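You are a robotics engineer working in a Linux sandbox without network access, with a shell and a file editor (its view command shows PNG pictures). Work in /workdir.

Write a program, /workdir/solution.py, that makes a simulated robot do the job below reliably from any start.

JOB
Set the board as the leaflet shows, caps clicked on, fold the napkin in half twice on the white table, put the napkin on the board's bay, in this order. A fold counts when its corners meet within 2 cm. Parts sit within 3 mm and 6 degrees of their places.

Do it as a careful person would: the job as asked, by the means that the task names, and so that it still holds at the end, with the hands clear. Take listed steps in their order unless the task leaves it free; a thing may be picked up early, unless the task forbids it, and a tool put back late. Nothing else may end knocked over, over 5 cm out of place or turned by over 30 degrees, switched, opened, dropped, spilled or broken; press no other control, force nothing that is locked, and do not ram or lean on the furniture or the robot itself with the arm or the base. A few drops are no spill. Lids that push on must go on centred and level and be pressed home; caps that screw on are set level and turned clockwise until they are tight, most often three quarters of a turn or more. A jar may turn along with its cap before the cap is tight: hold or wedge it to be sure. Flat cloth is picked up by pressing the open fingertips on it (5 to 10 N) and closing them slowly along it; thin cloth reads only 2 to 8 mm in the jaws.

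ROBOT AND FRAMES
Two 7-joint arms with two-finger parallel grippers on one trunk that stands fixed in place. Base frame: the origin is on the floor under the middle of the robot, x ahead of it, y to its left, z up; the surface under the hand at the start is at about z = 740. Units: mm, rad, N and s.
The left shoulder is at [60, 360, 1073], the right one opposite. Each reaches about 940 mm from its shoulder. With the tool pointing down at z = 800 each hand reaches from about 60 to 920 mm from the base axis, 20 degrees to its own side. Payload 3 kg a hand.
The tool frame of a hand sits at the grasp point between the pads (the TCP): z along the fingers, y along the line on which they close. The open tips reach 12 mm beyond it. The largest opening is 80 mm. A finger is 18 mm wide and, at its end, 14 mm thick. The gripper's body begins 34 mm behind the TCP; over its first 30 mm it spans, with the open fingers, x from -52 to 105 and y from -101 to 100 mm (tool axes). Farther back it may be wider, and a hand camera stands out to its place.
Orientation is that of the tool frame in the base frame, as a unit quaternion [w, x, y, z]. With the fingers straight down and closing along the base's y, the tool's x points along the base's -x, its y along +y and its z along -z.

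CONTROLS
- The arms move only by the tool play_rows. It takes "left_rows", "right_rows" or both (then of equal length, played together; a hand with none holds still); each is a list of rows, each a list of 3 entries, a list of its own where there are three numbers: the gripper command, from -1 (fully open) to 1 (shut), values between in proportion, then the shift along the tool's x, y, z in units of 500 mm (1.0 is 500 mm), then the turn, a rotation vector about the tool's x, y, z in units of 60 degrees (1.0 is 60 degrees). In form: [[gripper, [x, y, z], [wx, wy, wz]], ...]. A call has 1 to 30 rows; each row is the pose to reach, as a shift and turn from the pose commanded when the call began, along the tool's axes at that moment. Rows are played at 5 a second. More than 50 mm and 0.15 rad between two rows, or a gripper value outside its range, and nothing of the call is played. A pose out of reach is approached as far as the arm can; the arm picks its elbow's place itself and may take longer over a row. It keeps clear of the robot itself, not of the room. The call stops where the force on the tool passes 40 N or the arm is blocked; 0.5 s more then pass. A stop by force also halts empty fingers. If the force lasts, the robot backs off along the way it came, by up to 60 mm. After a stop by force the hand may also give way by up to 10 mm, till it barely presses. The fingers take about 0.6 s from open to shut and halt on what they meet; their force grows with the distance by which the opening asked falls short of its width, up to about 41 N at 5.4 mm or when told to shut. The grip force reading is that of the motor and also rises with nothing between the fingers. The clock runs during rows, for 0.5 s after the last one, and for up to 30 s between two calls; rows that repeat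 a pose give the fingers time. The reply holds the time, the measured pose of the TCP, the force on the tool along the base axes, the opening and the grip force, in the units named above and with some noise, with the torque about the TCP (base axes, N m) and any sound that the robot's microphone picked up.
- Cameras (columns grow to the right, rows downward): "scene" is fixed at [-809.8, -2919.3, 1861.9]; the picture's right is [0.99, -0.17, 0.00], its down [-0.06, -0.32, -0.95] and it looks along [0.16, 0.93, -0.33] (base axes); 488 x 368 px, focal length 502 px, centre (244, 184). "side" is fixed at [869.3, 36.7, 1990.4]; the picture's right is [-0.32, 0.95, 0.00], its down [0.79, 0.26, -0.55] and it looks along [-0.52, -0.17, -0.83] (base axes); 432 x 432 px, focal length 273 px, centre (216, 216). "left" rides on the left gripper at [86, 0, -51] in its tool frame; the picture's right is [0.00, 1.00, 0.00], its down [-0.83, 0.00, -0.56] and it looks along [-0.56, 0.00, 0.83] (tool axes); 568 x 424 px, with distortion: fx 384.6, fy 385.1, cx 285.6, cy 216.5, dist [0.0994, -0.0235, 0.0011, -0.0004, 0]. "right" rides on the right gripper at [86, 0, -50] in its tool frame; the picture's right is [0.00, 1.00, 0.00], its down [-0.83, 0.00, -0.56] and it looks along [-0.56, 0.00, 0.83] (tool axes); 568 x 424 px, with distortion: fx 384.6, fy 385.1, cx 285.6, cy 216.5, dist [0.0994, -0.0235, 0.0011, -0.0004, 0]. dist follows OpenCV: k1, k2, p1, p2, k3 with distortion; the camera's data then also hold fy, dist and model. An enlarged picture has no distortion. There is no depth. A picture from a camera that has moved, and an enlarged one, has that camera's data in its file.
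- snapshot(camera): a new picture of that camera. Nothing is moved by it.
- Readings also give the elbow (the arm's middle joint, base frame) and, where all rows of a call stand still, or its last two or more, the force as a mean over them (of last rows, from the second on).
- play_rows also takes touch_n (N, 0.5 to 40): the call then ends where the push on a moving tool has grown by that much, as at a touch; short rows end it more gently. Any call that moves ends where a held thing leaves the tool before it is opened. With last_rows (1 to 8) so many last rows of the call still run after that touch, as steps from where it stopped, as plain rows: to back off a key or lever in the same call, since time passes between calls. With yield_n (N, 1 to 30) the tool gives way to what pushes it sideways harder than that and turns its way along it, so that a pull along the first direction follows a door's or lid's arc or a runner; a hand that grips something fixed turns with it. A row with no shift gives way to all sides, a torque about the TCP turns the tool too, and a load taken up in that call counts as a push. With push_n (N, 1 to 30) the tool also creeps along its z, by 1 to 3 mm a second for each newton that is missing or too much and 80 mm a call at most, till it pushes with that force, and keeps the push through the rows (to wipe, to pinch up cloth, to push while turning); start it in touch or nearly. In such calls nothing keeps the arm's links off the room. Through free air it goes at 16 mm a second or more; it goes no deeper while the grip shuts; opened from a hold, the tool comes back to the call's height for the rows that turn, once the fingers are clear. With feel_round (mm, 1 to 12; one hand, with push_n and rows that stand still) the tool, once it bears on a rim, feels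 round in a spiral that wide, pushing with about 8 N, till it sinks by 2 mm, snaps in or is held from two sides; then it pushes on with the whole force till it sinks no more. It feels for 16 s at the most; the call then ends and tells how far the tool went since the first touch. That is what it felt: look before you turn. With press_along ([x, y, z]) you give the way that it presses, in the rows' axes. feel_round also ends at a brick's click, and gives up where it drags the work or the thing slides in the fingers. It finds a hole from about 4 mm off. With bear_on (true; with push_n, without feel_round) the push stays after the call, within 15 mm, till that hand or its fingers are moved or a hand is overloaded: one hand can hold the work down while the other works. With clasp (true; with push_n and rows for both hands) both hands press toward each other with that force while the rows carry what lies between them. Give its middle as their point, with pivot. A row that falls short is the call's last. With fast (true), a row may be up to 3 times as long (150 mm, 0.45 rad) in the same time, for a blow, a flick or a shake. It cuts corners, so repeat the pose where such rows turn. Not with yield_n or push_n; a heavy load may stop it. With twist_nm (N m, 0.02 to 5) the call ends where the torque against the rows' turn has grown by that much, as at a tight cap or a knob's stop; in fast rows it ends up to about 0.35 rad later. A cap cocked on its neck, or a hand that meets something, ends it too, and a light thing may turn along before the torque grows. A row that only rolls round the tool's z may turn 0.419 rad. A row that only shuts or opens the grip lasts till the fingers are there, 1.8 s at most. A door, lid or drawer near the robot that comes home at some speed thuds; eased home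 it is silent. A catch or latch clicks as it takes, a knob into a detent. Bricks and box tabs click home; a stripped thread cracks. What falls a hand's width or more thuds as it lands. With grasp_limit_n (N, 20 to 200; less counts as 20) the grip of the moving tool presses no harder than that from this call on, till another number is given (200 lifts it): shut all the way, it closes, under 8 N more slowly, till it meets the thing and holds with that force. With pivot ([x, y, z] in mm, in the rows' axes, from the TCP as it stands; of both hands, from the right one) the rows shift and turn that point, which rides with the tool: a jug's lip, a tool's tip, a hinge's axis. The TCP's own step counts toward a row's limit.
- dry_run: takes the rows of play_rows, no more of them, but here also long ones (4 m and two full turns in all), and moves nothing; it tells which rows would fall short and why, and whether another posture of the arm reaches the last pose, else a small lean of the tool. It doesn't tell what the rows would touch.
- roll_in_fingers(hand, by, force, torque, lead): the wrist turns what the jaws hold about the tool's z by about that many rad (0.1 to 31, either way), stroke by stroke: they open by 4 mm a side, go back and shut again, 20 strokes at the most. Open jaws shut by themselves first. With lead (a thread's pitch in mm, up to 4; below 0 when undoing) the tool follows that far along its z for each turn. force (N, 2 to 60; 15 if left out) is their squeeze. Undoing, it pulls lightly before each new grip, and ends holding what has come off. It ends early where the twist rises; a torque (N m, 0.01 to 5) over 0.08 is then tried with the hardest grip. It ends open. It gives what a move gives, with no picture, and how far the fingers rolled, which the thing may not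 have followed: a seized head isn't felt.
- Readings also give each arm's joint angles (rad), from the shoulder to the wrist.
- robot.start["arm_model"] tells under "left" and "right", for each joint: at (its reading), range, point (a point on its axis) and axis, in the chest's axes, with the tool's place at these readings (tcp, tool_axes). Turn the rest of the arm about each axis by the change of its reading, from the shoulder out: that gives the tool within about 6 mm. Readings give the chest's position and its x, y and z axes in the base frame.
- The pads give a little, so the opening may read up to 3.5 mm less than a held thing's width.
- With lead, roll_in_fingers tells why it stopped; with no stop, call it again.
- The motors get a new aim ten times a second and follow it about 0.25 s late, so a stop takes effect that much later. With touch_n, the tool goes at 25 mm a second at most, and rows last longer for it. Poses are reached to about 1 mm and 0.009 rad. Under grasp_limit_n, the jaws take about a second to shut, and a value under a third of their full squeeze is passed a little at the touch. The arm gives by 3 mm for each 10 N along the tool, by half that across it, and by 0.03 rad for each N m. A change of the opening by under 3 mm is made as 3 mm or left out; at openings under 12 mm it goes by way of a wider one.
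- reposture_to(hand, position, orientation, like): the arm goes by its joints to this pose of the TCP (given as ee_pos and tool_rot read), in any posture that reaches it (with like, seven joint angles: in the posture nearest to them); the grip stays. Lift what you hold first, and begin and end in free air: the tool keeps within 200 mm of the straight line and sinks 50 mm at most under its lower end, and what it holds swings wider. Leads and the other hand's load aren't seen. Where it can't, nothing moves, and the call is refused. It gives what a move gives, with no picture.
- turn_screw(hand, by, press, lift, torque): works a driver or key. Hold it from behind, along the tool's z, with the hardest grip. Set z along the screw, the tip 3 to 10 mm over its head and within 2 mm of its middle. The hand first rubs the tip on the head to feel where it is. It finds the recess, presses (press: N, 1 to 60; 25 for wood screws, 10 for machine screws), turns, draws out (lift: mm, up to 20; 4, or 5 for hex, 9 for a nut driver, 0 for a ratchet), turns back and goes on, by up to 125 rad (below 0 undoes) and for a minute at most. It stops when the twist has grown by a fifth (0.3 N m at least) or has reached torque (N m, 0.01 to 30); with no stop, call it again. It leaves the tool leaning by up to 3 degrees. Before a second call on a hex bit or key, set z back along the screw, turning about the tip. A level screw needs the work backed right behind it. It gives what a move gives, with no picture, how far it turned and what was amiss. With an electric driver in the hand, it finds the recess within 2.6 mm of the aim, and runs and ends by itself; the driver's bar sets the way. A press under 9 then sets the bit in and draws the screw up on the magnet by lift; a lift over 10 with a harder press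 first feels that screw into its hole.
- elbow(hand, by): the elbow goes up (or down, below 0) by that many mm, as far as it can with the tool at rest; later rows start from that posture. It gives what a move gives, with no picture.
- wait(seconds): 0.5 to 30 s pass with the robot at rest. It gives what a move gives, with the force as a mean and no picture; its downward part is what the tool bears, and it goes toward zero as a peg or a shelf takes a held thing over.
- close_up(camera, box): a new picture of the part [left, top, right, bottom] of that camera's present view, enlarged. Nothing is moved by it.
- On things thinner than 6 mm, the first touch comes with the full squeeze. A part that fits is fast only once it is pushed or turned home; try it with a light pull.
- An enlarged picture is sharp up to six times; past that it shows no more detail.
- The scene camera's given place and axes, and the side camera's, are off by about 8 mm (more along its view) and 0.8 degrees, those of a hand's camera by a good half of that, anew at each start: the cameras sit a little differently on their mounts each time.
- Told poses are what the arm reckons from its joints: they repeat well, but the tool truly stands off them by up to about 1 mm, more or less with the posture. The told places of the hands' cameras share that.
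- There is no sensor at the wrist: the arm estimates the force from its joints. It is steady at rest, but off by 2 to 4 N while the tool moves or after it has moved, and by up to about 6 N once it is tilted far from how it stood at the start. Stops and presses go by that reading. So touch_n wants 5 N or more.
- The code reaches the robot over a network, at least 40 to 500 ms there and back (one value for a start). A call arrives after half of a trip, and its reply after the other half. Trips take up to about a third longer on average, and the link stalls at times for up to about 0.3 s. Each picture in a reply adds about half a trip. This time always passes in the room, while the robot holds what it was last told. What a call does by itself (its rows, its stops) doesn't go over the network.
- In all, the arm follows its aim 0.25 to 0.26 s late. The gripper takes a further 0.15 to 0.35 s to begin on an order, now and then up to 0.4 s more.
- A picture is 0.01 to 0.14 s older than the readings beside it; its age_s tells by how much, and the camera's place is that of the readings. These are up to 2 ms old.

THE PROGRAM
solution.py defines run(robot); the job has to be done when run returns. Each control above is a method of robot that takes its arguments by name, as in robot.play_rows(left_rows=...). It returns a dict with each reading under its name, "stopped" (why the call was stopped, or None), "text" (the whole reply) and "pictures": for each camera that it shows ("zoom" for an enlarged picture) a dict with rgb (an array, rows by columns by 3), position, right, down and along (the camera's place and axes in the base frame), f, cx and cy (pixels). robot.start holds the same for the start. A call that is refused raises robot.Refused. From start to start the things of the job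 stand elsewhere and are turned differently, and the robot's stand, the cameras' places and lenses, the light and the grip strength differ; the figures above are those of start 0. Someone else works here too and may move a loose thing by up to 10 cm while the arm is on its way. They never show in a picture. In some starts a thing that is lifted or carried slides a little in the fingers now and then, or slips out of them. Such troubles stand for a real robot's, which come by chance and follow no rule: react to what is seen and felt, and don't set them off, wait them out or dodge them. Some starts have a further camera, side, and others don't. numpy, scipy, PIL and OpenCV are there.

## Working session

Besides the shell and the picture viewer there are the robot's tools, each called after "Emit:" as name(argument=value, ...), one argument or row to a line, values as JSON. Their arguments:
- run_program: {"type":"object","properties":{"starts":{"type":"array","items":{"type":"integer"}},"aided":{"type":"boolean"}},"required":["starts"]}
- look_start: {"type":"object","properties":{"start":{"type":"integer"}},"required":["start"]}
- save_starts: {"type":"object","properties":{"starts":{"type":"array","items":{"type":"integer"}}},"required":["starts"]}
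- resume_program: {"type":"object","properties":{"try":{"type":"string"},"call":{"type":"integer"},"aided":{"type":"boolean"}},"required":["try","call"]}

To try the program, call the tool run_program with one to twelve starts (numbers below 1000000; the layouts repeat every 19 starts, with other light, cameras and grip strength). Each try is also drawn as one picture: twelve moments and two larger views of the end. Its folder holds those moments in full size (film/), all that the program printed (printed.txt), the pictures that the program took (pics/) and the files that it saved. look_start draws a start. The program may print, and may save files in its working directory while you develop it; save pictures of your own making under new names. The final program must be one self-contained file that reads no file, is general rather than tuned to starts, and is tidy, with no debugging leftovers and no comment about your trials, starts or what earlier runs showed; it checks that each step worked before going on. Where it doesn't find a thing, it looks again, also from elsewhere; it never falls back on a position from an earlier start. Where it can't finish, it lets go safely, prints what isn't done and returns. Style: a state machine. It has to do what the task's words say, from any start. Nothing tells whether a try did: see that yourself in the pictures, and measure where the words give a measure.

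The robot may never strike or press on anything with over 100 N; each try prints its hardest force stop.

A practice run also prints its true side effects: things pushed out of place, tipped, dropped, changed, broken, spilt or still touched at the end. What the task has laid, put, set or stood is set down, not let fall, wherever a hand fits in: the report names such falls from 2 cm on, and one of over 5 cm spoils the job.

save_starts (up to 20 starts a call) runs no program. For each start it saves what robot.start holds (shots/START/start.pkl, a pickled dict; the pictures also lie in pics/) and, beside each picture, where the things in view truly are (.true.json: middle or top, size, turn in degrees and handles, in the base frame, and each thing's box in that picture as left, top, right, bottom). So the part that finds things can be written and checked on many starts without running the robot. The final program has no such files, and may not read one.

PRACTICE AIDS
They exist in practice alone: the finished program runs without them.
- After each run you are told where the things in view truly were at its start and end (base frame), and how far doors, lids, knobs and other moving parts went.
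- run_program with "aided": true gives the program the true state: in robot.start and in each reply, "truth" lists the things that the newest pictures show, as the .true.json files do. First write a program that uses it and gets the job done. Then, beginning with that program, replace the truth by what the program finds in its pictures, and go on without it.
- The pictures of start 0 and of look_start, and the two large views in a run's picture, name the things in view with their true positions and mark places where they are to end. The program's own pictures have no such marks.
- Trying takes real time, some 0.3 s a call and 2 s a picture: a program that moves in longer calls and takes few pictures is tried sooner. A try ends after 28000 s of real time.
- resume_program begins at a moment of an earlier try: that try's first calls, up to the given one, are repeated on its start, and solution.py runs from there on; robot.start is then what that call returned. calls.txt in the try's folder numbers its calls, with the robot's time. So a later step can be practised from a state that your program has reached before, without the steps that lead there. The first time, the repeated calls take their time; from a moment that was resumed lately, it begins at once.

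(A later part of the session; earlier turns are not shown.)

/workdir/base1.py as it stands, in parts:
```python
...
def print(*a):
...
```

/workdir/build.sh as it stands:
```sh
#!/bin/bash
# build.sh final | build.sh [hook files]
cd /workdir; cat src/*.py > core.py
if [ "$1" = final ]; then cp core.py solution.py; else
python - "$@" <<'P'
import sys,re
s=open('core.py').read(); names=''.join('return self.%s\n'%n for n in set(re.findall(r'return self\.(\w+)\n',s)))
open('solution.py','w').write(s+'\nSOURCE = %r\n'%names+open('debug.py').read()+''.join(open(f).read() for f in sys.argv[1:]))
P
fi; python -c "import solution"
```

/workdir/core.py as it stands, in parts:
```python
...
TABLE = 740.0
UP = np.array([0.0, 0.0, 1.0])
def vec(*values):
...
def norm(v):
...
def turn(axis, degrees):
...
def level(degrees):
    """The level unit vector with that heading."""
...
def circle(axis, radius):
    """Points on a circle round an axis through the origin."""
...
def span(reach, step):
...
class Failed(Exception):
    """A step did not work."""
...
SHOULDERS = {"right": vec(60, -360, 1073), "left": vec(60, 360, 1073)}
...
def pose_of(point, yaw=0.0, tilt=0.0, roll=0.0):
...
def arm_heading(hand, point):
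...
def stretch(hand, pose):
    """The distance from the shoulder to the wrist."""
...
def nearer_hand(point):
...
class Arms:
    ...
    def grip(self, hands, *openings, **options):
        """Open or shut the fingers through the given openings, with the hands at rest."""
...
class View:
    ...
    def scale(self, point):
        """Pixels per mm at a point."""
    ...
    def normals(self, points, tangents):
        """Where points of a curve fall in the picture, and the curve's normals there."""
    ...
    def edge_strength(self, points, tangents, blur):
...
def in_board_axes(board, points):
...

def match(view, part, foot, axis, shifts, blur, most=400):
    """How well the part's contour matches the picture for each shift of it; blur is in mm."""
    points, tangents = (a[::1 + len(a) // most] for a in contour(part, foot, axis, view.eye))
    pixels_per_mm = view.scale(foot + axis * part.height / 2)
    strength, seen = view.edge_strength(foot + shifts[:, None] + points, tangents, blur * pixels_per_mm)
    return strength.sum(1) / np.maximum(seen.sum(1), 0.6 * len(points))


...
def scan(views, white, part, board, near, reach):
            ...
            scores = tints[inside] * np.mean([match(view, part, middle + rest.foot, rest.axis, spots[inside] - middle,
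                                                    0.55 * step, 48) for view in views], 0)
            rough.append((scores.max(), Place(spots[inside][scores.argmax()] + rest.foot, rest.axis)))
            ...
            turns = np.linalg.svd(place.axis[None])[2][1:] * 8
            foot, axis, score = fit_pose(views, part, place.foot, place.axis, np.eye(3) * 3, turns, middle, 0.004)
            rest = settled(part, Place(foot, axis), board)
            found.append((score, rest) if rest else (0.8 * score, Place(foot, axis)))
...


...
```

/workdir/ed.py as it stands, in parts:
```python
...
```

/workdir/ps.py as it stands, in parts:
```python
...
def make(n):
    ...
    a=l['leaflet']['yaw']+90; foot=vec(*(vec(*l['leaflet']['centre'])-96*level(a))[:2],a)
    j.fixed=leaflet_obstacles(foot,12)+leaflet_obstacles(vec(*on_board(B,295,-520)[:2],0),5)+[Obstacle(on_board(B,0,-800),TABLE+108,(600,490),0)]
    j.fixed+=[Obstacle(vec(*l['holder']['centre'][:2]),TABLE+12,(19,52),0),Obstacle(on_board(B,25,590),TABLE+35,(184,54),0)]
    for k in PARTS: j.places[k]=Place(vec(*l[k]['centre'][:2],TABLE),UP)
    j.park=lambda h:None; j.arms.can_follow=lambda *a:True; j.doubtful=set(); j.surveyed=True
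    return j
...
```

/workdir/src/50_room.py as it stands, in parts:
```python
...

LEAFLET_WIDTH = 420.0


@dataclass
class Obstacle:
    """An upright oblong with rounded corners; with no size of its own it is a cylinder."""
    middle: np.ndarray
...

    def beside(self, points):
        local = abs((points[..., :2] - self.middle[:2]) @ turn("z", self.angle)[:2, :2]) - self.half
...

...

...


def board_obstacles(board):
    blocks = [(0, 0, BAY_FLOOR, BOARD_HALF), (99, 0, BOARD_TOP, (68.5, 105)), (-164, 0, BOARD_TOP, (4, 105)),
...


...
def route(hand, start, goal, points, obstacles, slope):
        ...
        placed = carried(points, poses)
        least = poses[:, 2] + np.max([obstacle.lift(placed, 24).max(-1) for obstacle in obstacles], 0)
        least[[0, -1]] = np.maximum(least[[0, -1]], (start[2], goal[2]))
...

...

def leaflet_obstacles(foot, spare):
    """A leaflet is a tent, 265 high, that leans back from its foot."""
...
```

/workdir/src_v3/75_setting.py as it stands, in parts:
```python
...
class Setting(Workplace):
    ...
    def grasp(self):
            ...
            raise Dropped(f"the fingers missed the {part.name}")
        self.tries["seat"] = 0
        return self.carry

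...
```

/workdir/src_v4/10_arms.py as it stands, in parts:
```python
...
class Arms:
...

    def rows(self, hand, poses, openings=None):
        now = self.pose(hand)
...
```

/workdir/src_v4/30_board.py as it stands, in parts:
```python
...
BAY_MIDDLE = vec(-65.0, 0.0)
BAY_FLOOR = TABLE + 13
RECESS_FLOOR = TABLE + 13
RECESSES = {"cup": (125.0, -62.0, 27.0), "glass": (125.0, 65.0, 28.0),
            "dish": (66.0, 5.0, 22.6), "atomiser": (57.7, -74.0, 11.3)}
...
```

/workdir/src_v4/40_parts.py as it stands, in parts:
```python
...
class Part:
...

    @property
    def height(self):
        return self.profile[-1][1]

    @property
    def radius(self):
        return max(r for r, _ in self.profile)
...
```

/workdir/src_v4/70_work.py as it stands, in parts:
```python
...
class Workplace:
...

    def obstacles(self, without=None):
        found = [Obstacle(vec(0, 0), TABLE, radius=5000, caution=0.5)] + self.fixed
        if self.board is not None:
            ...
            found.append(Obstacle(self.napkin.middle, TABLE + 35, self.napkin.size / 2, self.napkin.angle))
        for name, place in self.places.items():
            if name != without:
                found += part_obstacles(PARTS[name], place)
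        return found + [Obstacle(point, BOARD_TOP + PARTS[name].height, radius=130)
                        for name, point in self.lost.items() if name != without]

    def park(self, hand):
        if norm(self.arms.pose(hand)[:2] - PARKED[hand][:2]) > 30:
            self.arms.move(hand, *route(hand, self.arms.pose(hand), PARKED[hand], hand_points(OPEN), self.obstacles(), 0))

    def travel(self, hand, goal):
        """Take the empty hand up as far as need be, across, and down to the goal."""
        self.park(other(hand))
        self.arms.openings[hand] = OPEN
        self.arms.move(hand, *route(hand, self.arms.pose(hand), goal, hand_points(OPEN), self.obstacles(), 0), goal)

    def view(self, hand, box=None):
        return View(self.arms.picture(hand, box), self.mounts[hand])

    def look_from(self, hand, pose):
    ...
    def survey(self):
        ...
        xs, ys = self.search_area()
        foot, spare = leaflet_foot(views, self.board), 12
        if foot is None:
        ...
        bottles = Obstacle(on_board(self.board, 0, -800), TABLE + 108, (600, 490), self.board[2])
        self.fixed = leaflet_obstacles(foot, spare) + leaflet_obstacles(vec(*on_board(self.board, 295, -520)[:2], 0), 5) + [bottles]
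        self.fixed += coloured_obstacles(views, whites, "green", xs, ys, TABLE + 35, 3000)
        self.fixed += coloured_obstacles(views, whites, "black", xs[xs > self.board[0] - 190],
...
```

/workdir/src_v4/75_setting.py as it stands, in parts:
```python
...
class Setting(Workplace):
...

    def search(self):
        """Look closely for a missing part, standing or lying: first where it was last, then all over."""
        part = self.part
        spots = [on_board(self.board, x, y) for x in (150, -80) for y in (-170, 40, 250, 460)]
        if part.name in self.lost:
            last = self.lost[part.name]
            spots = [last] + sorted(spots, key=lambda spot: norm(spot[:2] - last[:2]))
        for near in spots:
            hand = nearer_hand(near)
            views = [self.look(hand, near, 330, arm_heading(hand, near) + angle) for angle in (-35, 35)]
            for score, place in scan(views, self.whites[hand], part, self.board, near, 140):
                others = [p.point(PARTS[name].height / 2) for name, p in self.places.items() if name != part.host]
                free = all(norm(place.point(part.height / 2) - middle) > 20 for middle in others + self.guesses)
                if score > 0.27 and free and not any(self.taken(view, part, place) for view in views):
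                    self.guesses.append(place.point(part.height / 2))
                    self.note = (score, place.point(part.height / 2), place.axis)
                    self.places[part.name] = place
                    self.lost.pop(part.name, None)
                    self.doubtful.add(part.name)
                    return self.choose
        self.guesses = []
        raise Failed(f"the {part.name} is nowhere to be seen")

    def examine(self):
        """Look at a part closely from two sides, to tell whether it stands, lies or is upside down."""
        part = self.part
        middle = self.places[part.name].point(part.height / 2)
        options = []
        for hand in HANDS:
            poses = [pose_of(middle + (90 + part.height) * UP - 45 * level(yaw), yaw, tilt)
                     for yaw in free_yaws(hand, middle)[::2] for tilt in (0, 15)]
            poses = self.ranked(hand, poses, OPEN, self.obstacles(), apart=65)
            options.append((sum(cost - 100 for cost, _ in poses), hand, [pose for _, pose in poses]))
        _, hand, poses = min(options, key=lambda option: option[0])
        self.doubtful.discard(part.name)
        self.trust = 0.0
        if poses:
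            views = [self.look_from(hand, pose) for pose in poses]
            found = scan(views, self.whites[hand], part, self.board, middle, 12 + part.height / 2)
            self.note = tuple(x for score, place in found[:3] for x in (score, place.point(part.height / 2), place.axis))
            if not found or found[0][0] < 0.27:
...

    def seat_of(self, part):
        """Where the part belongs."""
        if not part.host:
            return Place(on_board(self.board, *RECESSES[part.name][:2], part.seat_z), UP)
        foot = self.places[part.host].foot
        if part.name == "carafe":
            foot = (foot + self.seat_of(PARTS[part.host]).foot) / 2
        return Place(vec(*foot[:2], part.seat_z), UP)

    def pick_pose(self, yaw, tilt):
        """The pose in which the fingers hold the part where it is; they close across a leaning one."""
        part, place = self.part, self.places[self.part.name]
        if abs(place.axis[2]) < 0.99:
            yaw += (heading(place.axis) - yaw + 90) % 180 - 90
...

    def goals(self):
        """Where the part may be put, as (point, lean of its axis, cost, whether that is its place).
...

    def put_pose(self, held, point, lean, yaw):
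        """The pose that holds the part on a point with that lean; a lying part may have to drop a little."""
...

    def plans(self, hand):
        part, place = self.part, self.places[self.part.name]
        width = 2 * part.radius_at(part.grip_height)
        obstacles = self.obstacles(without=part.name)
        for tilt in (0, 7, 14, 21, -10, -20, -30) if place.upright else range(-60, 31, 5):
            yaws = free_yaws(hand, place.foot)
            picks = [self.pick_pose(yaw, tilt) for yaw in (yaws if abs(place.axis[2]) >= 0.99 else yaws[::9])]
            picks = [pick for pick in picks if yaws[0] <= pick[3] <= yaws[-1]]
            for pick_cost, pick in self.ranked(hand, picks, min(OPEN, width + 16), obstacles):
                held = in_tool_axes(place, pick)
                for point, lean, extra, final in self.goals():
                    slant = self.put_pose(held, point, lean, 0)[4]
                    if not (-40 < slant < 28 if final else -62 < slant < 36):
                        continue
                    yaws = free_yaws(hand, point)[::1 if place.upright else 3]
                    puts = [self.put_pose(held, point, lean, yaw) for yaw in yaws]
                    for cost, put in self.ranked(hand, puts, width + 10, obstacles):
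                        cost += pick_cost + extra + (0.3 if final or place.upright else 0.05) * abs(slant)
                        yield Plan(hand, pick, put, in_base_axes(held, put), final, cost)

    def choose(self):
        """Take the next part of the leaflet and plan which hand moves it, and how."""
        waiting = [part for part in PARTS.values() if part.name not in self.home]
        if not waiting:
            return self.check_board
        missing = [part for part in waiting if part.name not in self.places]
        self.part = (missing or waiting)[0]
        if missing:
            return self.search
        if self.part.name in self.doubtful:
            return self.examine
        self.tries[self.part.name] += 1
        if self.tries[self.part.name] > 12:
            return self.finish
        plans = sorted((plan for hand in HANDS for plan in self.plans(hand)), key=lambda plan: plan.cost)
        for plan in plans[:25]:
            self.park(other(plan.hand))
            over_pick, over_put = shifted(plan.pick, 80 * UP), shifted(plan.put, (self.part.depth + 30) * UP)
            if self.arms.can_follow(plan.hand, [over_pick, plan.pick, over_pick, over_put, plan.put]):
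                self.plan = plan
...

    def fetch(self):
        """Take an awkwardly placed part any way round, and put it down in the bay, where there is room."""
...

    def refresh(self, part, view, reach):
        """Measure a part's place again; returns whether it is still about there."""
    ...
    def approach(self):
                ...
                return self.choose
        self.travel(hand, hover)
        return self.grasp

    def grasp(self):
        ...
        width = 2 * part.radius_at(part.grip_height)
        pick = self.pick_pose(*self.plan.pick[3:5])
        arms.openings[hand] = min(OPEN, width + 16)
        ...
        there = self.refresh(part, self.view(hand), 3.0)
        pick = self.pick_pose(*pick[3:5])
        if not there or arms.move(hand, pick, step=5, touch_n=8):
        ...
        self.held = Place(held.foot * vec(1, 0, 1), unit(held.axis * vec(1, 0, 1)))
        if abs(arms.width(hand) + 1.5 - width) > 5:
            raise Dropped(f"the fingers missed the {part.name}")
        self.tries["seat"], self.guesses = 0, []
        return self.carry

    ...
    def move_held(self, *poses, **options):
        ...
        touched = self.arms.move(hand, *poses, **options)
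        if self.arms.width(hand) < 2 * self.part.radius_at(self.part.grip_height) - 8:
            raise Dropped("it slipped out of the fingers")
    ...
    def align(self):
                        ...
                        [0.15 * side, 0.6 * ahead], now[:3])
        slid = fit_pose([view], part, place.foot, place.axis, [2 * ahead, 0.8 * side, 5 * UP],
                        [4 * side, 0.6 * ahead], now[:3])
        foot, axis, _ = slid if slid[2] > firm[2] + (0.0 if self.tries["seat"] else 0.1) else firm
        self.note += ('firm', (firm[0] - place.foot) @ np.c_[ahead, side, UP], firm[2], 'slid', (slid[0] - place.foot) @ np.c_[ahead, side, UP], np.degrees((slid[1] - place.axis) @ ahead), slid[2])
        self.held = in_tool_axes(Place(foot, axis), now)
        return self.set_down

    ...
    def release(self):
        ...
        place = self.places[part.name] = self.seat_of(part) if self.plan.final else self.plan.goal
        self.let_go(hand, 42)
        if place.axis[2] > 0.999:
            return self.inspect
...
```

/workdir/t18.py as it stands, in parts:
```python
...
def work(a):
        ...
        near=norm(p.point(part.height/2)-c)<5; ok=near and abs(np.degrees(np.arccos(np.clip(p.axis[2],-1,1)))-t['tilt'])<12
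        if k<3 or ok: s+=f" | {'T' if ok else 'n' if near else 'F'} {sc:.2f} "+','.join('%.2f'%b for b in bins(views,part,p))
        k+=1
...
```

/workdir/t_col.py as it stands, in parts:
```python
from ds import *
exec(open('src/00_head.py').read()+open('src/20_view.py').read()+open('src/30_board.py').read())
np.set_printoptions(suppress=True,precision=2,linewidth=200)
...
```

```bash
cd /workdir; python - <<'E'
from ed import sub
# ---- obstacles
sub('50_room.py','''    """An upright oblong with rounded corners; with no size of its own it is a cylinder."""''','''    """An upright oblong with rounded corners; with no size of its own it is a cylinder, with a slope a tent."""''')
s=open('src/50_room.py').read()
a=s.index('    def beside(self'); b=s.index('def board_obstacles')
s=s[:a].rstrip('\n')+'''
    slope: float = 0.0

    def gaps(self, points):
        """How far the points lie beside it, and how far above it."""
        local = abs((points[..., :2] - self.middle[:2]) @ turn("z", self.angle)[:2, :2])
        out = local - self.half
        beside = norm(np.maximum(out, 0)) + np.minimum(out.max(-1), 0) - self.radius
        return beside, points[..., 2] - self.top + self.slope * local[..., 0]

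    def distance(self, points):
        beside, above = self.gaps(points)
        return np.maximum(beside, above / np.hypot(1, self.slope)) / self.caution

    def lift(self, points):
        """How far each point must rise to pass it safely."""
        beside, above = self.gaps(points)
        rise = np.minimum(MARGIN * np.hypot(1, self.slope) - above, self.top + MARGIN - points[..., 2])
        return np.where(beside < MARGIN * self.caution, rise, -np.inf)


'''+s[b:]
s=s.replace('obstacle.lift(placed, 24)','obstacle.lift(placed)').replace('LEAFLET_WIDTH = 420.0\n','LEAFLET_WIDTH = 420.0\nMARGIN = 22.0       # kept on the way; it also covers a part that slides down in the fingers\n')
a=s.index('def leaflet_obstacles')
s=s[:a]+'''def leaflet_obstacle(foot, spare):
    """A leaflet is a tent that leans back from its foot."""
    middle = vec(*foot[:2], 0) + 96 * level(foot[2])
    return Obstacle(middle, TABLE + 275, (100, LEAFLET_WIDTH / 2 + spare), foot[2], slope=2.75)


'''
open('src/50_room.py','w').write(s)
sub('70_work.py','''        foot, spare = leaflet_foot(views, self.board), 12''','''        foot, spare = leaflet_foot(views, self.board), 6''')
sub('70_work.py','''        self.fixed = leaflet_obstacles(foot, spare) + leaflet_obstacles(vec(*on_board(self.board, 295, -520)[:2], 0), 5) + [bottles]
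''','''        neighbour = leaflet_obstacle(vec(*on_board(self.board, 295, -520)[:2], 0), 5)
        self.fixed = [leaflet_obstacle(foot, spare), neighbour, bottles]
''')
sub('70_work.py','''    def obstacles(self, without=None):
''','''    def seat_of(self, part):
        """Where the part belongs."""
        if not part.host:
            return Place(on_board(self.board, *RECESSES[part.name][:2], part.seat_z), UP)
        foot = self.seat_of(PARTS[part.host]).foot
        if part.host in self.home:
            foot = foot + (self.places[part.host].foot - foot) * (1.0 if part.click_force else 0.5)
        return Place(vec(*foot[:2], part.seat_z), UP)

    def obstacles(self, without=None, seated=()):
        """All that is in the way, or will be once some more parts are seated."""
''')
sub('70_work.py','''        for name, place in self.places.items():
            if name != without:
                found += part_obstacles(PARTS[name], place)
''','''        for name, place in (self.places | {part.name: self.seat_of(part) for part in seated}).items():
            if name != without:
                found += part_obstacles(PARTS[name], place)
''')
s=open('src/75_setting.py').read()
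a=s.index('    def seat_of('); b=s.index('    def pick_pose(')
s=s[:a]+s[b:]
open('src/75_setting.py','w').write(s)
sub('75_setting.py','''    def pick_pose(self, yaw, tilt):
        """The pose in which the fingers hold the part where it is; they close across a leaning one."""
        part, place = self.part, self.places[self.part.name]
''','''    def pick_pose(self, part, yaw, tilt):
        """The pose in which the fingers hold the part where it is; they close across a leaning one."""
        place = self.places[part.name]
''')
sub('75_setting.py','self.pick_pose(*self.plan.pick[3:5])','self.pick_pose(part, *self.plan.pick[3:5])')
sub('75_setting.py','self.pick_pose(*pick[3:5])','self.pick_pose(part, *pick[3:5])')
s=open('src/75_setting.py').read()
a=s.index('    def goals('); b=s.index('    def put_pose(')
s=s[:a]+'''    def picks(self, hand, part, obstacles):
        """The ways in which a hand can take a part, with their costs."""
        place = self.places[part.name]
        yaws = free_yaws(hand, place.foot)
        for tilt in (0, 7, 14, 21, 27, 34, -10, -20, -30, -39) if place.upright else range(-60, 31, 5):
            poses = [self.pick_pose(part, yaw, tilt) for yaw in (yaws if abs(place.axis[2]) >= 0.99 else yaws[::9])]
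            poses = [pose for pose in poses if yaws[0] <= pose[3] <= yaws[-1]]
            yield from self.ranked(hand, poses, min(OPEN, part.grip_width + 16), obstacles)

    def within_reach(self, part, seated=()):
        obstacles = self.obstacles(part.name, seated)
        return any(cost < 30 for hand in HANDS for cost, _ in self.picks(hand, part, obstacles))

    def waiting(self):
        return [part for part in PARTS.values() if part.name not in self.home]

    def next_part(self):
        """The next part of the leaflet; but first one that is missing, or that the others are about to shut in."""
        waiting = self.waiting()
        missing = [part for part in waiting if part.name not in self.places]
        if missing or not waiting[0].clear:
            return (missing or waiting)[0]
        return next((part for i, part in enumerate(waiting)
                     if not self.within_reach(part, waiting[:i]) and self.within_reach(part)), waiting[0])

    def free_spots(self):
        """Spots in the bay where the part can be set aside."""
        spots = [on_board(self.board, x, y, BAY_FLOOR) for x, y in BAY_SPOTS]
        others = [place.foot for name, place in self.places.items() if name != self.part.name]
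        return [spot for spot in spots if all(norm((spot - foot)[:2]) > 65 for foot in others)][:2]

    def goals(self):
        """Where the part may be put, as (point, lean of its axis, cost, whether that is its place).

        A part that has to be turned over need not be brought quite upright: its weight does the rest.
        """
        part, place = self.part, self.places[self.part.name]
        spots = self.free_spots()
        here = place.point(part.height / 2)
        here = vec(*here[:2], ground(self.board, here))
        goals = [(self.seat_of(part).foot, 0, 0, True)] * (part is self.waiting()[0])
        if place.upright:
            return goals + [(spot, 0, 22, False) for spot in spots if here[2] != BAY_FLOOR]
        for point, cost in ((here, 20), (spots[0], 25)):
            goals += [(point, lean, cost + abs(lean), False) for lean in part.steady * span(1, 0.25)]
        lying = [(spots[0], 90)] + [(here, 80)] * (max(part.slants) > 10)
        return goals + [(point, sign * lean, cost + lean - 90, False)
                        for point, cost in lying for sign in (-1, 1) for lean in (90, 100, 105, 110)]

'''+s[b:]
a=s.index('    def plans('); b=s.index('    def fetch(')
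s=s[:a]+'''    def plans(self, hand):
        part, place = self.part, self.places[self.part.name]
        obstacles, goals = self.obstacles(without=part.name), self.goals()
        for pick_cost, pick in self.picks(hand, part, obstacles):
            held = in_tool_axes(place, pick)
            for point, lean, extra, final in goals:
                slant = self.put_pose(held, point, lean, 0)[4]
                if not (-40 < slant < 28 if final else -62 < slant < 36):
                    continue
                yaws = free_yaws(hand, point)[::1 if final else 3]
                puts = [self.put_pose(held, point, lean, yaw) for yaw in yaws]
                for cost, put in self.ranked(hand, puts, part.grip_width + 10, obstacles):
                    cost += pick_cost + extra + (0.3 if final or place.upright else 0.05) * abs(slant)
                    yield Plan(hand, pick, put, in_base_axes(held, put), final, cost)

    def choose(self):
        """Take the next part and plan which hand moves it, and how."""
        if not self.surveyed:
            return self.find_board
        if not self.waiting():
            return self.check_board
        self.part = self.next_part()
        if self.part.name not in self.places:
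            return self.search
        if self.part.name in self.doubtful:
            return self.examine
        self.tries[self.part.name] += 1
        if self.tries[self.part.name] > 12:
            return self.finish
        plans = sorted((plan for hand in HANDS for plan in self.plans(hand)), key=lambda plan: plan.cost)
        for plan in plans[:25]:
            self.make_room(plan.hand)
            over_pick, over_put = shifted(plan.pick, 80 * UP), shifted(plan.put, (self.part.depth + 30) * UP)
            if self.arms.can_follow(plan.hand, [over_pick, plan.pick, over_pick, over_put, plan.put]):
                self.plan = plan
                return self.approach
        return self.fetch

'''+s[b:]
s=s.replace('''        width = 2 * part.radius_at(part.grip_height)
        pick = self.pick_pose(part''','''        pick = self.pick_pose(part''').replace('min(OPEN, width + 16)','min(OPEN, part.grip_width + 16)').replace('abs(arms.width(hand) + 1.5 - width) > 5','abs(arms.width(hand) + 1.5 - part.grip_width) > 5').replace('2 * self.part.radius_at(self.part.grip_height) - 8','self.part.grip_width - 8')
open('src/75_setting.py','w').write(s)
sub('40_parts.py','''    @property
    def steady(self):''','''    @property
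    def grip_width(self):
        return 2 * self.radius_at(self.grip_height)

    @property
    def steady(self):''')
sub('30_board.py','BAY_FLOOR = TABLE + 13\n','BAY_FLOOR = TABLE + 13\nBAY_SPOTS = [(-35.0, 10.0), (-105.0, 10.0), (-65.0, -55.0), (-65.0, 65.0)]\n')
sub('70_work.py','''    def park(self, hand):
        if norm(self.arms.pose(hand)[:2] - PARKED[hand][:2]) > 30:
            self.arms.move(hand, *route(hand, self.arms.pose(hand), PARKED[hand], hand_points(OPEN), self.obstacles(), 0))
''','''    def park(self, hand):
        arms = self.arms
        if norm(arms.pose(hand)[:2] - PARKED[hand][:2]) > 30:
            arms.move(hand, *route(hand, arms.pose(hand), PARKED[hand], hand_points(OPEN), self.obstacles(), 0))
        if arms.twist(hand) > 0.7:
            arms.untwist(hand)

    def make_room(self, hand):
        """Get the other hand out of the way, and this arm out of a twisted posture."""
        self.park(other(hand))
        if self.arms.twist(hand) > 1.4:
            self.park(hand)
''')
sub('70_work.py','''        self.park(other(hand))
        self.arms.openings[hand] = OPEN
''','''        self.make_room(hand)
        self.arms.openings[hand] = OPEN
''')
sub('10_arms.py','''    def rows(self, hand, poses, openings=None):''','''    def twist(self, hand):
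        """How far the upper arm is turned; it drifts, and in the end the shoulder runs out of range."""
        return abs(self.reading[f"{hand}_joint angles"][2])

    def untwist(self, hand):
        self.reading = self.robot.reposture_to(
            hand=hand, position=self.reading[f"{hand}_ee_pos"], orientation=self.reading[f"{hand}_tool_rot"],
            like=[0, -0.3, 0, 2.5, 0, 1, 0])

    def rows(self, hand, poses, openings=None):''')
sub('../ps.py',"j.fixed=leaflet_obstacles(foot,12)+leaflet_obstacles(vec(*on_board(B,295,-520)[:2],0),5)+[","j.fixed=[leaflet_obstacle(foot,6),leaflet_obstacle(vec(*on_board(B,295,-520)[:2],0),5),")
sub('../ps.py',"j.park=lambda","j.make_room=lambda")
E
./build.sh; (python ps.py 0 1 2 3 4 5 6 7 8 9 & python ps.py 10 11 12 13 14 15 16 17 18; wait)
```

```text
10 True cup:r9/14 carafe:r0/0 stopper*:l37/14 stopper:r7/0 glass:l5/14 dish:r15/0 atomiser:r5/0 cap:r18/0 17s
11 True cup:r3/0 carafe:r2/0 stopper:r7/0 glass:l0/0 dish:r12/0 atomiser:r6/0 cap:r16/0 15s
12 True cup:l0/0 carafe:r0/0 stopper:l7/0 glass:l0/0 dish:r12/0 atomiser:l2/0 cap:l14/0 16s
13 True cup:r1/0 carafe:r0/0 stopper:r19/21 glass:l4/14 dish:r13/0 atomiser:r3/0 cap:r14/0 14s
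14 True cup:l15/21 carafe:r0/0 stopper:r14/14 glass:l0/0 dish:r14/0 atomiser:r3/0 cap:r14/0 15s
15 True cup*:l22/0 cup:r1/0 carafe:r0/0 stopper:r12/7 glass:l5/14 dish:r14/0 atomiser:r4/0 cap:r20/7 19s
16 True cup:r3/0 carafe:r0/0 stopper:r7/0 glass:l0/0 dish:r12/0 atomiser:l3/0 cap:r14/0 18s
17 True cup*:l27/0 cup:r0/0 carafe:r0/0 stopper:r12/7 glass:l1/0 dish:l19/7 atomiser:r7/14 cap*:l24/0 cap:r14/0 21s
18 True cup:l12/27 carafe:r0/0 stopper:r10/0 glass:l1/0 dish:r14/0 atomiser:r4/7 cap:l18/7 17s
0 True cup:r1/0 carafe:r0/0 stopper*:l24/0 stopper:r7/0 glass:l0/0 dish:r14/0 atomiser:l3/7 cap:r16/0 19s
1 True cup:l7/21 carafe:r0/0 stopper:l30/27 glass:l0/0 dish:r15/0 atomiser:r3/0 cap:r16/0 15s
2 True cup:r4/14 carafe:r0/0 stopper:r7/0 glass:l4/14 dish:r14/0 atomiser:r3/0 cap:r22/0 13s
3 False cup*:l29/21 cup:r2/0 carafe:r4/14 stopper*:l22/0 stopper:r8/0 glass:l4/14 dish:r14/0 atomiser:r3/0 cap:FETCH 20s
4 True cup:l17/27 carafe:r0/0 stopper:r10/7 glass:l2/7 dish:r16/0 atomiser:r6/14 cap:r14/0 18s
5 True cup:r7/7 carafe:r0/0 stopper*:l22/0 stopper:r7/0 glass:l2/7 dish:r13/0 atomiser:r4/0 cap:l23/14 17s
6 True cup:r4/0 carafe:r0/0 stopper*:l24/0 stopper:r7/0 glass:l4/14 dish:r11/0 atomiser:r4/0 cap:r28/21 19s
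7 True cup:r3/0 carafe:r0/0 stopper:r7/0 glass:l0/0 dish:r11/0 atomiser:r5/14 cap:r17/0 17s
8 True cup:r14/14 carafe:r0/0 stopper:r7/0 glass:l5/14 dish*:r43/27 dish:r11/0 atomiser:r4/0 cap:l32/27 17s
9 True cup:l18/27 carafe:r0/0 stopper*:l33/14 stopper:r7/0 glass:l2/7 dish:r13/0 atomiser:r4/14 cap:l24/14 16s
```

```bash
cd /workdir; cat > t19.py <<'E'
from ps import *
j=make(3); cap=PARTS['cap']; P=list(PARTS.values())
for i in range(4):
    ob=j.obstacles('cap',P[:i]); r=sorted([(c,h,p) for h in HANDS for c,p in j.picks(h,cap,ob)],key=lambda r:r[0])[:3]
    print(i,[(round(c),h,p[3:5].tolist(),round(float(clearance(carried(hand_points(37),[p]),ob)[0]),1),round(stretch(h,p))) for c,h,p in r])
j=make(8); cap=PARTS['dish']
ob=j.obstacles('dish',P[:4]); r=sorted([(c,h,p) for h in HANDS for c,p in j.picks(h,cap,ob)],key=lambda r:r[0])[:4]
print([(round(c),h,p[3:5].round().tolist(),round(float(clearance(carried(hand_points(63),[p]),ob)[0]),1),round(stretch(h,p))) for c,h,p in r])
E
python t19.py
```

```text
0 [(26, 'right', [45.86086120560351, 21.0], 6.2, 706), (28, 'right', [145.8608612056035, -30.0], 8.2, 708)]
1 []
2 []
3 []
[(13, 'right', [57.0, 27.0], 14.4, 709), (31, 'right', [52.0, 21.0], 5.7, 711)]
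```

```bash
cd /workdir; python - <<'E'
from ed import sub
s=open('src/75_setting.py').read()
a=s.index('    def within_reach('); b=s.index('    def waiting(')
s=s[:a]+'''    def effort(self, part, seated=()):
        """About what it costs to take a part, once some others are seated."""
        obstacles, least = self.obstacles(part.name, seated), np.inf
        for cost, _ in (pick for hand in HANDS for pick in self.picks(hand, part, obstacles)):
            least = min(least, cost)
            if least < 20:
                break
        return least

'''+s[b:]
s=s.replace('''        if missing or not waiting[0].clear:
            return (missing or waiting)[0]
        return next((part for i, part in enumerate(waiting)
                     if not self.within_reach(part, waiting[:i]) and self.within_reach(part)), waiting[0])
''','''        if missing:
            return missing[0]
        for i, part in enumerate(waiting):
            later = self.effort(part, waiting[:i])
            if later > 30 and self.effort(part) < later - 10:
                return part
        return waiting[0]
''')
a=s.index('    def fetch('); b=s.index('    def refresh(')
s=s[:a]+'''    def rough_plans(self, hand):
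        """Plans, each with an opening, to take a lying part any way round and lay it in the bay."""
        part, place = self.part, self.places[self.part.name]
        middle, spot = place.point(part.height / 2), self.free_spots()[0]
        floor = float(ground(self.board, middle))
        obstacles = self.obstacles(without=part.name)
        for yaw in free_yaws(hand, middle)[::2]:
            along = abs(place.axis @ level(yaw + 90))
            opening = part.height * along + 2 * part.radius * np.sqrt(1 - along ** 2) + 9
            picks = [pose_of(vec(*middle[:2], max(middle[2], floor + tips_depth(tilt) + 2.5)), yaw, tilt)
                     for tilt in (0, 12, 24, -12, -24, -36) if opening < OPEN]
            for cost, pick in self.ranked(hand, picks, opening, obstacles):
                puts = [pose_of(spot + (pick[2] - floor) * UP, angle, pick[4]) for angle in free_yaws(hand, spot)[::3]]
                for more, put in self.ranked(hand, puts, OPEN, obstacles)[:1]:
                    goal = in_base_axes(in_tool_axes(place, pick), put)
                    yield Plan(hand, pick, put, goal, False, cost + more + opening / 2), opening

    def fetch(self):
        """Bring an awkwardly lying part to the bay, where there is room to take it properly."""
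        part, arms = self.part, self.arms
        place = self.places[part.name]
        plans = [] if place.upright else [plan for hand in HANDS for plan in self.rough_plans(hand)]
        self.plan, opening = next((plan for plan in sorted(plans, key=lambda plan: plan[0].cost)[:25]
                                   if self.feasible(plan[0])), (None, None))
        if self.plan is None:
            raise Failed(f"no hand gets at the {part.name}")
        hand, pick, put = self.plan.hand, self.plan.pick, self.plan.put
        self.travel(hand, shifted(pick, (2 * part.radius + 20) * UP))
        arms.grip(hand, opening, opening)
        self.lose(part, place.foot)
        if arms.move(hand, pick, step=5, touch_n=8):
            raise Failed(f"the {part.name} is not between the fingers")
        arms.grip(hand, 0, 0, grasp_limit_n=28)
        if arms.width(hand) < 4:
            raise Failed(f"the fingers missed the {part.name}")
        self.held, self.origin = in_tool_axes(place, pick), None
        way = route(hand, pick, shifted(put, 22 * UP), self.bulk(), self.obstacles(without=part.name), 0.8)
        arms.move(hand, *way, step=15)
        arms.move(hand, shifted(put, -2 * UP), step=3, touch_n=6)
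        return self.release

'''+s[b:]
s=s.replace('''        for plan in plans[:25]:
            self.make_room(plan.hand)
            over_pick, over_put = shifted(plan.pick, 80 * UP), shifted(plan.put, (self.part.depth + 30) * UP)
            if self.arms.can_follow(plan.hand, [over_pick, plan.pick, over_pick, over_put, plan.put]):
                self.plan = plan
                return self.approach
        return self.fetch
''','''        self.plan = next(filter(self.feasible, plans[:25]), None)
        return self.approach if self.plan else self.fetch
''').replace('''    def choose(self):''','''    def feasible(self, plan):
        self.make_room(plan.hand)
        over_pick, over_put = shifted(plan.pick, 80 * UP), shifted(plan.put, (self.part.depth + 30) * UP)
        return self.arms.can_follow(plan.hand, [over_pick, plan.pick, over_pick, over_put, plan.put])

    def choose(self):''')
open('src/75_setting.py','w').write(s)
E
./build.sh; python ps.py 3 8 1; cat > ps2.py <<'E'
# random displacement of the part whose turn it is
from ps import *
from multiprocessing import Pool
def work(a):
    n,name,seed=a; rng=np.random.default_rng(seed); j=make(n); part=PARTS[name]
    if n==3: j.places['cap']=Place(on_board(j.board,-35,10,BAY_FLOOR),UP)
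    for p in PARTS.values():
        if p is part: break
        j.places[p.name]=j.seat_of(p); j.home.append(p.name)
    for _ in range(200):
        f=j.places[name].foot*vec(1,1,0)+TABLE*UP+rng.uniform(55,100)*level(rng.uniform(0,360)); x,y=in_board_axes(j.board,f)
        if x>-205+part.radius+10 and y>-225+part.radius+5 and all(o.gaps(f)[0]>part.radius+6 for o in j.obstacles(name)[1:]): break
    else: return None
    if name=='stopper':
        r=part.resting(turn('z',rng.uniform(0,360))@turn('y',-26.3)[:,0]); j.places[name]=Place(f+r.foot,r.axis)
    else: j.places[name]=Place(f,UP)
    j.part=part; plans=sorted((p for h in HANDS for p in j.plans(h)),key=lambda p:p.cost)
    if plans: return (n,name,'plan' if plans[0].final else 'twice',round(plans[0].cost),f,j.board)
    r=[] if j.places[name].upright else [p.cost for h in HANDS for p,_ in j.rough_plans(h)]
    return (n,name,'fetch' if r else 'NONE',round(min(r,default=0)),f,j.board)
if __name__=='__main__':
    jobs=[(n,name,1000*k+n) for name in sys.argv[2:] for n in range(19) for k in range(int(sys.argv[1]))]
    with Pool(2) as p: res=[r for r in p.map(work,jobs,1) if r]
    for name in sys.argv[2:]:
        rs=[r for r in res if r[1]==name]; print(name,Counter(r[2] for r in rs))
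        print('   ',[(r[0],np.int32(r[4][:2]-r[5][:2]).tolist(),[round(min(norm(r[4][:2]-SHOULDERS[h][:2]) for h in HANDS))]) for r in rs if r[2]=='NONE'])
E
time python ps2.py 4 stopper dish
```

```text
3 True cap*:r62/21 cup*:l29/21 cup:r2/0 carafe:r4/14 stopper*:l22/0 stopper:r8/0 glass:l4/14 dish:r14/0 atomiser:r3/0 cap:r14/0 27s
8 True cup:r14/14 carafe:r0/0 stopper:r7/0 glass:l5/14 dish*:r43/27 dish:r11/0 atomiser:r4/0 cap:l32/27 23s
1 True cup:l7/21 carafe:r0/0 stopper:l30/27 glass:l0/0 dish:r15/0 atomiser:r3/0 cap:r16/0 20s
stopper Counter({'plan': 27, 'twice': 26, 'fetch': 16, 'NONE': 7})
    [(0, [214, 404], [680]), (2, [185, -70], [696]), (2, [243, 54], [776]), (2, [187, -75], [697]), (9, [202, 330], [770]), (9, [257, 343], [822]), (9, [213, 371], [775])]
dish Counter({'plan': 73, 'NONE': 3})
    [(8, [344, -175], [900]), (8, [339, -176], [895]), (8, [367, -161], [924])]
real	3m8.558s
user	5m46.986s
sys	0m13.248s
```

```bash
cd /workdir; python - <<'E'
from ed import sub
sub('40_parts.py','''def match(view, part, foot, axis, shifts, blur, most=400):
    """How well the part's contour matches the picture for each shift of it; blur is in mm."""
    points, tangents = (a[::1 + len(a) // most] for a in contour(part, foot, axis, view.eye))
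    pixels_per_mm = view.scale(foot + axis * part.height / 2)
    strength, seen = view.edge_strength(foot + shifts[:, None] + points, tangents, blur * pixels_per_mm)
    return strength.sum(1) / np.maximum(seen.sum(1), 0.6 * len(points))
''','''def match(view, part, foot, axis, shifts, blur, most=400, all_round=False):
    """How well the part's contour matches the picture for each shift of it; blur is in mm.

    With all_round, the direction that matches worst counts for half, so that a straight edge scores little.
    """
    points, tangents = (a[::1 + len(a) // most] for a in contour(part, foot, axis, view.eye))
    pixels_per_mm = view.scale(foot + axis * part.height / 2)
    strength, seen = view.edge_strength(foot + shifts[:, None] + points, tangents, blur * pixels_per_mm)
    scores = strength.sum(1) / np.maximum(seen.sum(1), 0.6 * len(points))
    if not all_round:
        return scores
    sectors = abs(view.normals(foot + points, tangents)[1] @ circle(UP, 1)[:9, :2].T) > 0.86
    sectors = sectors[:, sectors.sum(0) > 2]
    return (scores + (strength @ sectors / sectors.sum(0)).min(1)) / 2
''')
sub('40_parts.py','''                                                    0.55 * step, 48) for view in views], 0)''','''                                                    0.55 * step, 48, True) for view in views], 0)''')
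sub('40_parts.py','''            foot, axis, score = fit_pose(views, part, place.foot, place.axis, np.eye(3) * 3, turns, middle, 0.004)
''','''            foot, axis, _ = fit_pose(views, part, place.foot, place.axis, np.eye(3) * 3, turns, middle, 0.004)
            score = np.mean([match(view, part, foot, axis, np.zeros((1, 3)), 0.3, all_round=True) for view in views])
''')
sub('../t18.py',"""s+=f" | {'T' if ok else 'n' if near else 'F'} {sc:.2f} "+','.join('%.2f'%b for b in bins(views,part,p))""","""s+=f" {'T' if ok else 'n' if near else 'F'}{sc:.2f}" """)
E
./build.sh; python -c "
from core import *; print(circle(UP,1)[:9].round(2))"; python t18.py
```

```text
[[ 0.    1.    0.  ]
 [-0.34  0.94  0.  ]
 [-0.64  0.77  0.  ]
 [-0.87  0.5   0.  ]
 [-0.98  0.17  0.  ]
 [-0.98 -0.17  0.  ]
 [-0.87 -0.5   0.  ]
 [-0.64 -0.77  0.  ]
 [-0.34 -0.94  0.  ]]
775:31 ex stopper t0 T0.49 F0.26 n0.25
775:35 se stopper t63 n0.41 T0.40 n0.33 T0.28 T0.20
775:37 ex stopper t63 T0.38 F0.26 n0.25 T0.20
775:39 se stopper t63 T0.26 F0.24 F0.24 T0.21
775:43 se stopper t63 T0.35 F0.30 F0.29
775:45 ex stopper t63 n0.23 F0.19 n0.19 T0.18 T0.17
769:31 ex stopper t0 T0.47 n0.27 n0.27
769:35 se stopper t63 T0.35 T0.34 n0.33 T0.32 T0.26
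769:37 ex stopper t63 T0.40 n0.30 n0.28 T0.26 T0.17
769:39 se stopper t63 T0.30 n0.27 n0.26 T0.20
769:43 se stopper t63 T0.28 F0.21 T0.21 T0.17 T0.17 T0.12
773:34 ex stopper t0 T0.46 n0.25 n0.23
773:38 se stopper t63 T0.44 T0.42 n0.34
773:40 ex stopper t63 T0.48 T0.47 T0.30 T0.23
773:51 se glass t0 T0.52 n0.25 F0.21
773:53 ex glass t0 T0.46 n0.20 F0.12
773:55 se glass t0 T0.53 n0.24 F0.20
773:57 ex glass t0 T0.17 F0.09 F0.08
763:35 se cup t107 T0.32 n0.26 F0.19
763:37 ex cup t107 T0.32 n0.23 F0.16
763:42 ex cup t87 T0.35 T0.23 F0.17 T0.15 T0.11
763:47 ex cup t0 T0.50 n0.40 F0.28
763:57 ex stopper t0 T0.28 n0.16 F0.16
763:89 ex cap t0 T0.41 n0.32 n0.28
770:27 ex stopper t0 T0.49 n0.28 n0.25
770:44 se dish t0 T0.78 n0.50 F0.35
770:46 ex dish t0 T0.56 n0.29 F0.26
770:61 ex cap t0 T0.57 n0.48 n0.28
649:47 se stopper t0 T0.37 F0.28 n0.27
655:36 se stopper t0 T0.40 n0.30 F0.24
653:38 se dish t0 T0.75 n0.50 F0.39
653:49 se cap t88 T0.39 T0.37 T0.33 T0.32 T0.30 T0.28 T0.24 T0.15
653:55 se cap t88 T0.37 T0.37 T0.36 T0.36 T0.32 T0.32 T0.32 T0.22 T0.19
653:83 se cap t88 F0.35 T0.34 T0.34 T0.29 T0.28
```

```bash
cd /workdir; python - <<'E'
from ed import sub
s=open('src/75_setting.py').read()
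a=s.index('    def search('); b=s.index('    def pick_pose(')
s=s[:a]+'''    def search(self):
        """Look closely for a missing part, standing or lying: first where it was last, then all over."""
        part = self.part
        spots = [on_board(self.board, x, y) for x in (150, -80) for y in (-170, 40, 250, 460)]
        if part.name in self.lost:
            last = self.lost[part.name]
            spots = [last] + sorted(spots, key=lambda spot: norm(spot[:2] - last[:2]))
        others = [place.point(PARTS[name].height / 2) for name, place in self.places.items()]
        for near in spots:
            hand = nearer_hand(near)
            views = [self.look(hand, near, 330, arm_heading(hand, near) + angle) for angle in (-35, 35)]
            found = []
            for score, place in scan(views, self.whites[hand], part, self.board, near, 140):
                middle = place.point(part.height / 2)
                score -= 0.06 * sum(norm(middle - guess) < 20 for guess in self.guesses)
                if all(norm(middle - known) > 20 for known in others) and not any(self.taken(v, part, place) for v in views):
                    found.append((score, place))
            score, place = max(found, key=lambda guess: guess[0], default=(0, None))
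            if score > 0.22:
                self.guesses.append(place.point(part.height / 2))
                self.note = (score, place.point(part.height / 2), place.axis)
                self.places[part.name] = place
                self.doubtful.add(part.name)
                return self.choose
        self.guesses = []
        raise Failed(f"the {part.name} is nowhere to be seen")

    def examine(self):
        """Look at a part closely from two sides, to tell whether it stands, lies or is upside down."""
        part, believed = self.part, self.places[self.part.name]
        middle = believed.point(part.height / 2)
        options = []
        for hand in HANDS:
            poses = [pose_of(middle + (90 + part.height) * UP - 45 * level(yaw), yaw, tilt)
                     for yaw in free_yaws(hand, middle)[::2] for tilt in (0, 15, 30)]
            poses = self.ranked(hand, poses, OPEN, self.obstacles(), apart=65)
            options.append((sum(cost - 100 for cost, _ in poses), hand, [pose for _, pose in poses]))
        _, hand, poses = min(options, key=lambda option: option[0])
        self.doubtful.discard(part.name)
        self.trust = 0.0
        if poses:
            views = [self.look_from(hand, pose) for pose in poses]
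            found = scan(views, self.whites[hand], part, self.board, middle, 12 + part.height / 2)
            self.note = tuple(x for score, place in found[:3] for x in (score, place.point(part.height / 2), place.axis))
            if not found or found[0][0] < 0.18:
                self.lose(part, self.lost.get(part.name, middle))
                raise Failed(f"the {part.name} is not where it was seen")
            self.places[part.name] = max(found, key=lambda guess: guess[0] + 0.025 * guess[1].axis @ believed.axis)[1]
        return self.choose

'''+s[b:]
open('src/75_setting.py','w').write(s)
sub('75_setting.py','''        self.tries["seat"], self.guesses = 0, []
        return self.carry''','''        self.tries["seat"] = 0
        return self.carry''')
sub('75_setting.py','''        self.let_go(hand, 42)
        if place''','''        self.lost.pop(part.name, None)
        self.guesses = []
        self.let_go(hand, 42)
        if place''')
sub('75_setting.py','''        self.travel(hand, hover)
        return self.grasp''','''        self.lost.pop(part.name, None)
        self.travel(hand, hover)
        return self.grasp''')
sub('70_work.py','''for name, point in self.lost.items() if name != without]''','''for name, point in self.lost.items() if name != without and name not in self.places]''')
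sub('75_setting.py','''        slid = fit_pose([view], part, place.foot, place.axis, [2 * ahead, 0.8 * side, 5 * UP],
                        [4 * side, 0.6 * ahead], now[:3])
        foot, axis, _ = slid if slid[2] > firm[2] + (0.0 if self.tries["seat"] else 0.1) else firm
''','''        slid = max((fit_pose([view], part, place.foot - drop * UP, place.axis, [2 * ahead, 0.8 * side, 5 * UP],
                             [4 * side, 0.6 * ahead], now[:3]) for drop in (0, 10)), key=lambda fit: fit[2])
        foot, axis, score = slid if slid[2] > firm[2] + (0.0 if self.tries["seat"] else 0.1) else firm
''')
sub('75_setting.py','''        self.held = in_tool_axes(Place(foot, axis), now)
        return self.set_down''','''        if score < 0.12:
            raise Failed(f"the {part.name} has turned in the fingers")
        self.held = in_tool_axes(Place(foot, axis), now)
        return self.set_down''')
sub('90_job.py','''        if not self.surveyed:
            return self.find_board
''','')
E
grep -h "NOTE align" runs/040_*/log.txt runs/039_*/log.txt runs/038*/log.txt| awk '{p=$3; for(i=1;i<=NF;i++) if($i=="slid") f=$(i-1); print p, (f>$NF?f:$NF)}' | sort -k1,1 -k2,2n | awk '{a[$1]=a[$1]" "$2} END{for(k in a) print k, substr(a[k],1,60)}'; sed -n '/def recover/,/def finish/p' src/90_job.py
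```

```text
dish  0.27 0.29 0.29 0.31 0.35 0.37 0.37 0.43 0.44 0.45 0.45
cap  0.4 0.42 0.44 0.44 0.45 0.46 0.46 0.48 0.49 0.51 0.53 0.55 
stopper  0.34 0.37 0.39 0.39 0.41 0.44 0.45 0.45 0.46 0.48 0.51 0.56
glass  0.23 0.25 0.26 0.27 0.3 0.31 0.31 0.31 0.32 0.32 0.32 0.32 
cup  0.08 0.08 0.3 0.34 0.38 0.38 0.38 0.39 0.41 0.45 0.48 0.53 
carafe  0.32 0.34 0.34 0.35 0.35 0.37 0.37 0.38 0.39 0.39 0.4 0.41 
atomiser  0.36 0.37 0.38 0.39 0.4 0.41 0.41 0.42 0.44 0.45 0.47
    def recover(self):
        """After a trouble: get rid of what is held, rise, and take the job up again where it stands."""
        arms = self.arms
        if self.held is not None:
            hand = self.plan.hand
            if not self.slipped and arms.width(hand) > 4:
                return self.put_back
            self.lose(self.part, in_base_axes(self.held, arms.pose(hand)).foot)
            self.held = None
        for hand in HANDS:
            if arms.pose(hand)[2] < TABLE + 170:
                arms.grip(hand, *[min(OPEN, max(arms.openings[hand], arms.width(hand) + 12))] * 2)
                arms.shift(hand, 60 * UP, step=12)
        if self.stuck:
            return self.finish
        return self.look_at_napkin if self.napkin and "napkin" not in self.home else self.choose

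    def finish(self):
```

```bash
cd /workdir; ./build.sh; cat cs.py | head -30; python cs.py 040 -v 2>&1 | cut -c1-200 | head -60
```

```text
# cloth summary: python cs.py RUN [-v]
import sys,glob,re,numpy as np
for d in sorted(glob.glob('runs/'+sys.argv[1]+'*')):
    out=[]; par=''; prev=''; cur=''; fresh=False
    for l in open(d+'/log.txt'):
        if l.startswith('PARAM'): par=l[6:].strip().replace("'",'').replace(': ','=').replace(' ','')
        elif l.startswith('STATE'): prev,cur=cur,l.split()[1]; fresh=True
        elif l.startswith('PROBE'): prev=l.split()[1]; fresh=2
        elif l.startswith('  SHOT') and '[[' in l and (cur=='look_at_napkin' and fresh or fresh==2):
            fresh=False
            C=np.array(eval(l[l.index('[['):l.index(']]')+2]))
            sp=max(np.linalg.norm(a-b) for a in C for b in C)
            if sp>300: continue
            if sp>200: sp=min(max(np.linalg.norm(C[0]-C[3]),np.linalg.norm(C[1]-C[2])),max(np.linalg.norm(C[0]-C[1]),np.linalg.norm(C[3]-C[2]))); out.append('%s:%d'%(prev[:4],sp)); continue
            out.append('%s:%d'%(prev[:4],sp)+(str((C-C[2])[[0,1,3],:2].tolist()).replace(' ','').replace('],[',' ')[1:-1] if '-v' in sys.argv else ''))
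        elif l.startswith('NOTE pinch'): out.append('w='+(l[l.index('['):].strip().replace(' ','') if 'middle' in l else l.split()[-1]))
        elif l.startswith('FAIL'): out.append('X'+l[l.index("')")+2:].strip().replace(' ','') if 'did not take' in l else 'FAIL('+l[l.index('(')+2:][:36].strip()+')')
        elif 'STOP' in l and 'push on a moving' not in l and ('pinch' in cur or 'fold' in cur or 'napkin' in cur or 'drag' in cur): out.append('!'+('L' if 'left the' in l else 'F' if 'its limit' in l else l[l.index('STOP'):][:40].strip()))
    n=int(d.split('start')[1]); print(n,'L%d'%(n%19),par,' '.join(out))
762 L2 {mode=full,ins=32} w=[2.1,2.1] firs:3 w=5.5 seco:9[1,-1 -3,-1 -2,-6] turn:9[-2,3 2,-1 5,3] w=4.1 pinc:9[-2,2 3,-1 5,2] lift:7[-2,0 2,-1 5,2] down:8[-2,3 -1,7 6,3] drag:9[-3,4 -1,7 6,4]
763 L3 {mode=full,ins=36} FAIL(the cup did not stay where it was pu) FAIL(the left hand cannot reach its goal') FAIL(no hand gets at the cap')) FAIL(no hand gets at the cap')) FAIL(no hand gets at the
765 L5 {mode=full,ins=32} w=[2.0,2.2] firs:5 w=5.3 seco:6[-6,0 -4,0 -4,-4] turn:6[0,-1 3,-2 6,0] w=3.4 pinc:8[-3,-1 3,-1 4,0] lift:8[-4,-3 1,0 4,0] down:10[-3,1 -4,7 5,2] drag:10[-3,3 -4,6 5,2]
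767 L7 {mode=full,ins=36} !F w=[4.3,2.0] firs:10 w=5.9 seco:12[1,6 -9,0 -3,-2] turn:13[-6,-2 6,-6 4,0] w=7.4 pinc:15[-7,-1 7,-6 4,0] lift:16[-11,-7 5,-5 -1,-7] down:11[-7,-6 -1,3 1,-6] drag:10[-8,-3 -
768 L8 {mode=full,ins=32} FAIL(no hand gets at the dish')) FAIL(no hand gets at the dish')) FAIL(no hand gets at the dish')) FAIL(no hand gets at the dish')) FAIL(no hand gets at the dish')) FAIL(no h
769 L9 {mode=full,ins=36} FAIL(the stopper is not under the fingers) FAIL(the stopper is not where it was seen) FAIL(the stopper is not where it was seen) FAIL(the stopper is not where it was seen) FA
770 L10 {mode=full,ins=32} FAIL(the dish is not under the fingers')) w=[4.3,2.4] firs:6 w=5.5 seco:10[-8,-2 -6,-1 -8,-6] turn:9[2,-2 5,-3 9,-1] w=4.1 pinc:12[-3,0 5,-3 9,-1] lift:12[-2,2 2,-1 9,-1] do
772 L12 {mode=full,ins=32} FAIL(the board is not where it was')) FAIL(the board is not where it was')) FAIL(the board is not where it was')) FAIL(the board is not where it was')) FAIL(the board is not
773 L13 {mode=full,ins=36} FAIL(it slipped out of the fingers')) FAIL(the left hand cannot reach its goal') FAIL(the glass is not between the fingers) FAIL(the glass is not between the fingers) FAIL(t
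775 L15 {mode=full,ins=32} FAIL(the stopper is not under the fingers) FAIL(the stopper is not where it was seen) FAIL(the stopper is not where it was seen) FAIL(the stopper is not where it was seen) F
776 L16 {mode=full,ins=36} FAIL(no hand gets at the carafe')) FAIL(no hand gets at the carafe')) FAIL(no hand gets at the carafe')) FAIL(no hand gets at the carafe')) FAIL(no hand gets at the carafe')
778 L18 {mode=full,ins=36} w=[2.3,2.1] firs:3 w=5.3 seco:8[-2,1 -2,0 -6,-5] turn:8[-1,-1 2,-2 7,-1] w=3.6 pinc:9[-1,0 2,-1 7,-1] lift:7[-1,1 1,-1 6,-1] down:17[-9,-1 1,9 8,-1] drag:16[-8,2 0,8 8,-1]
```

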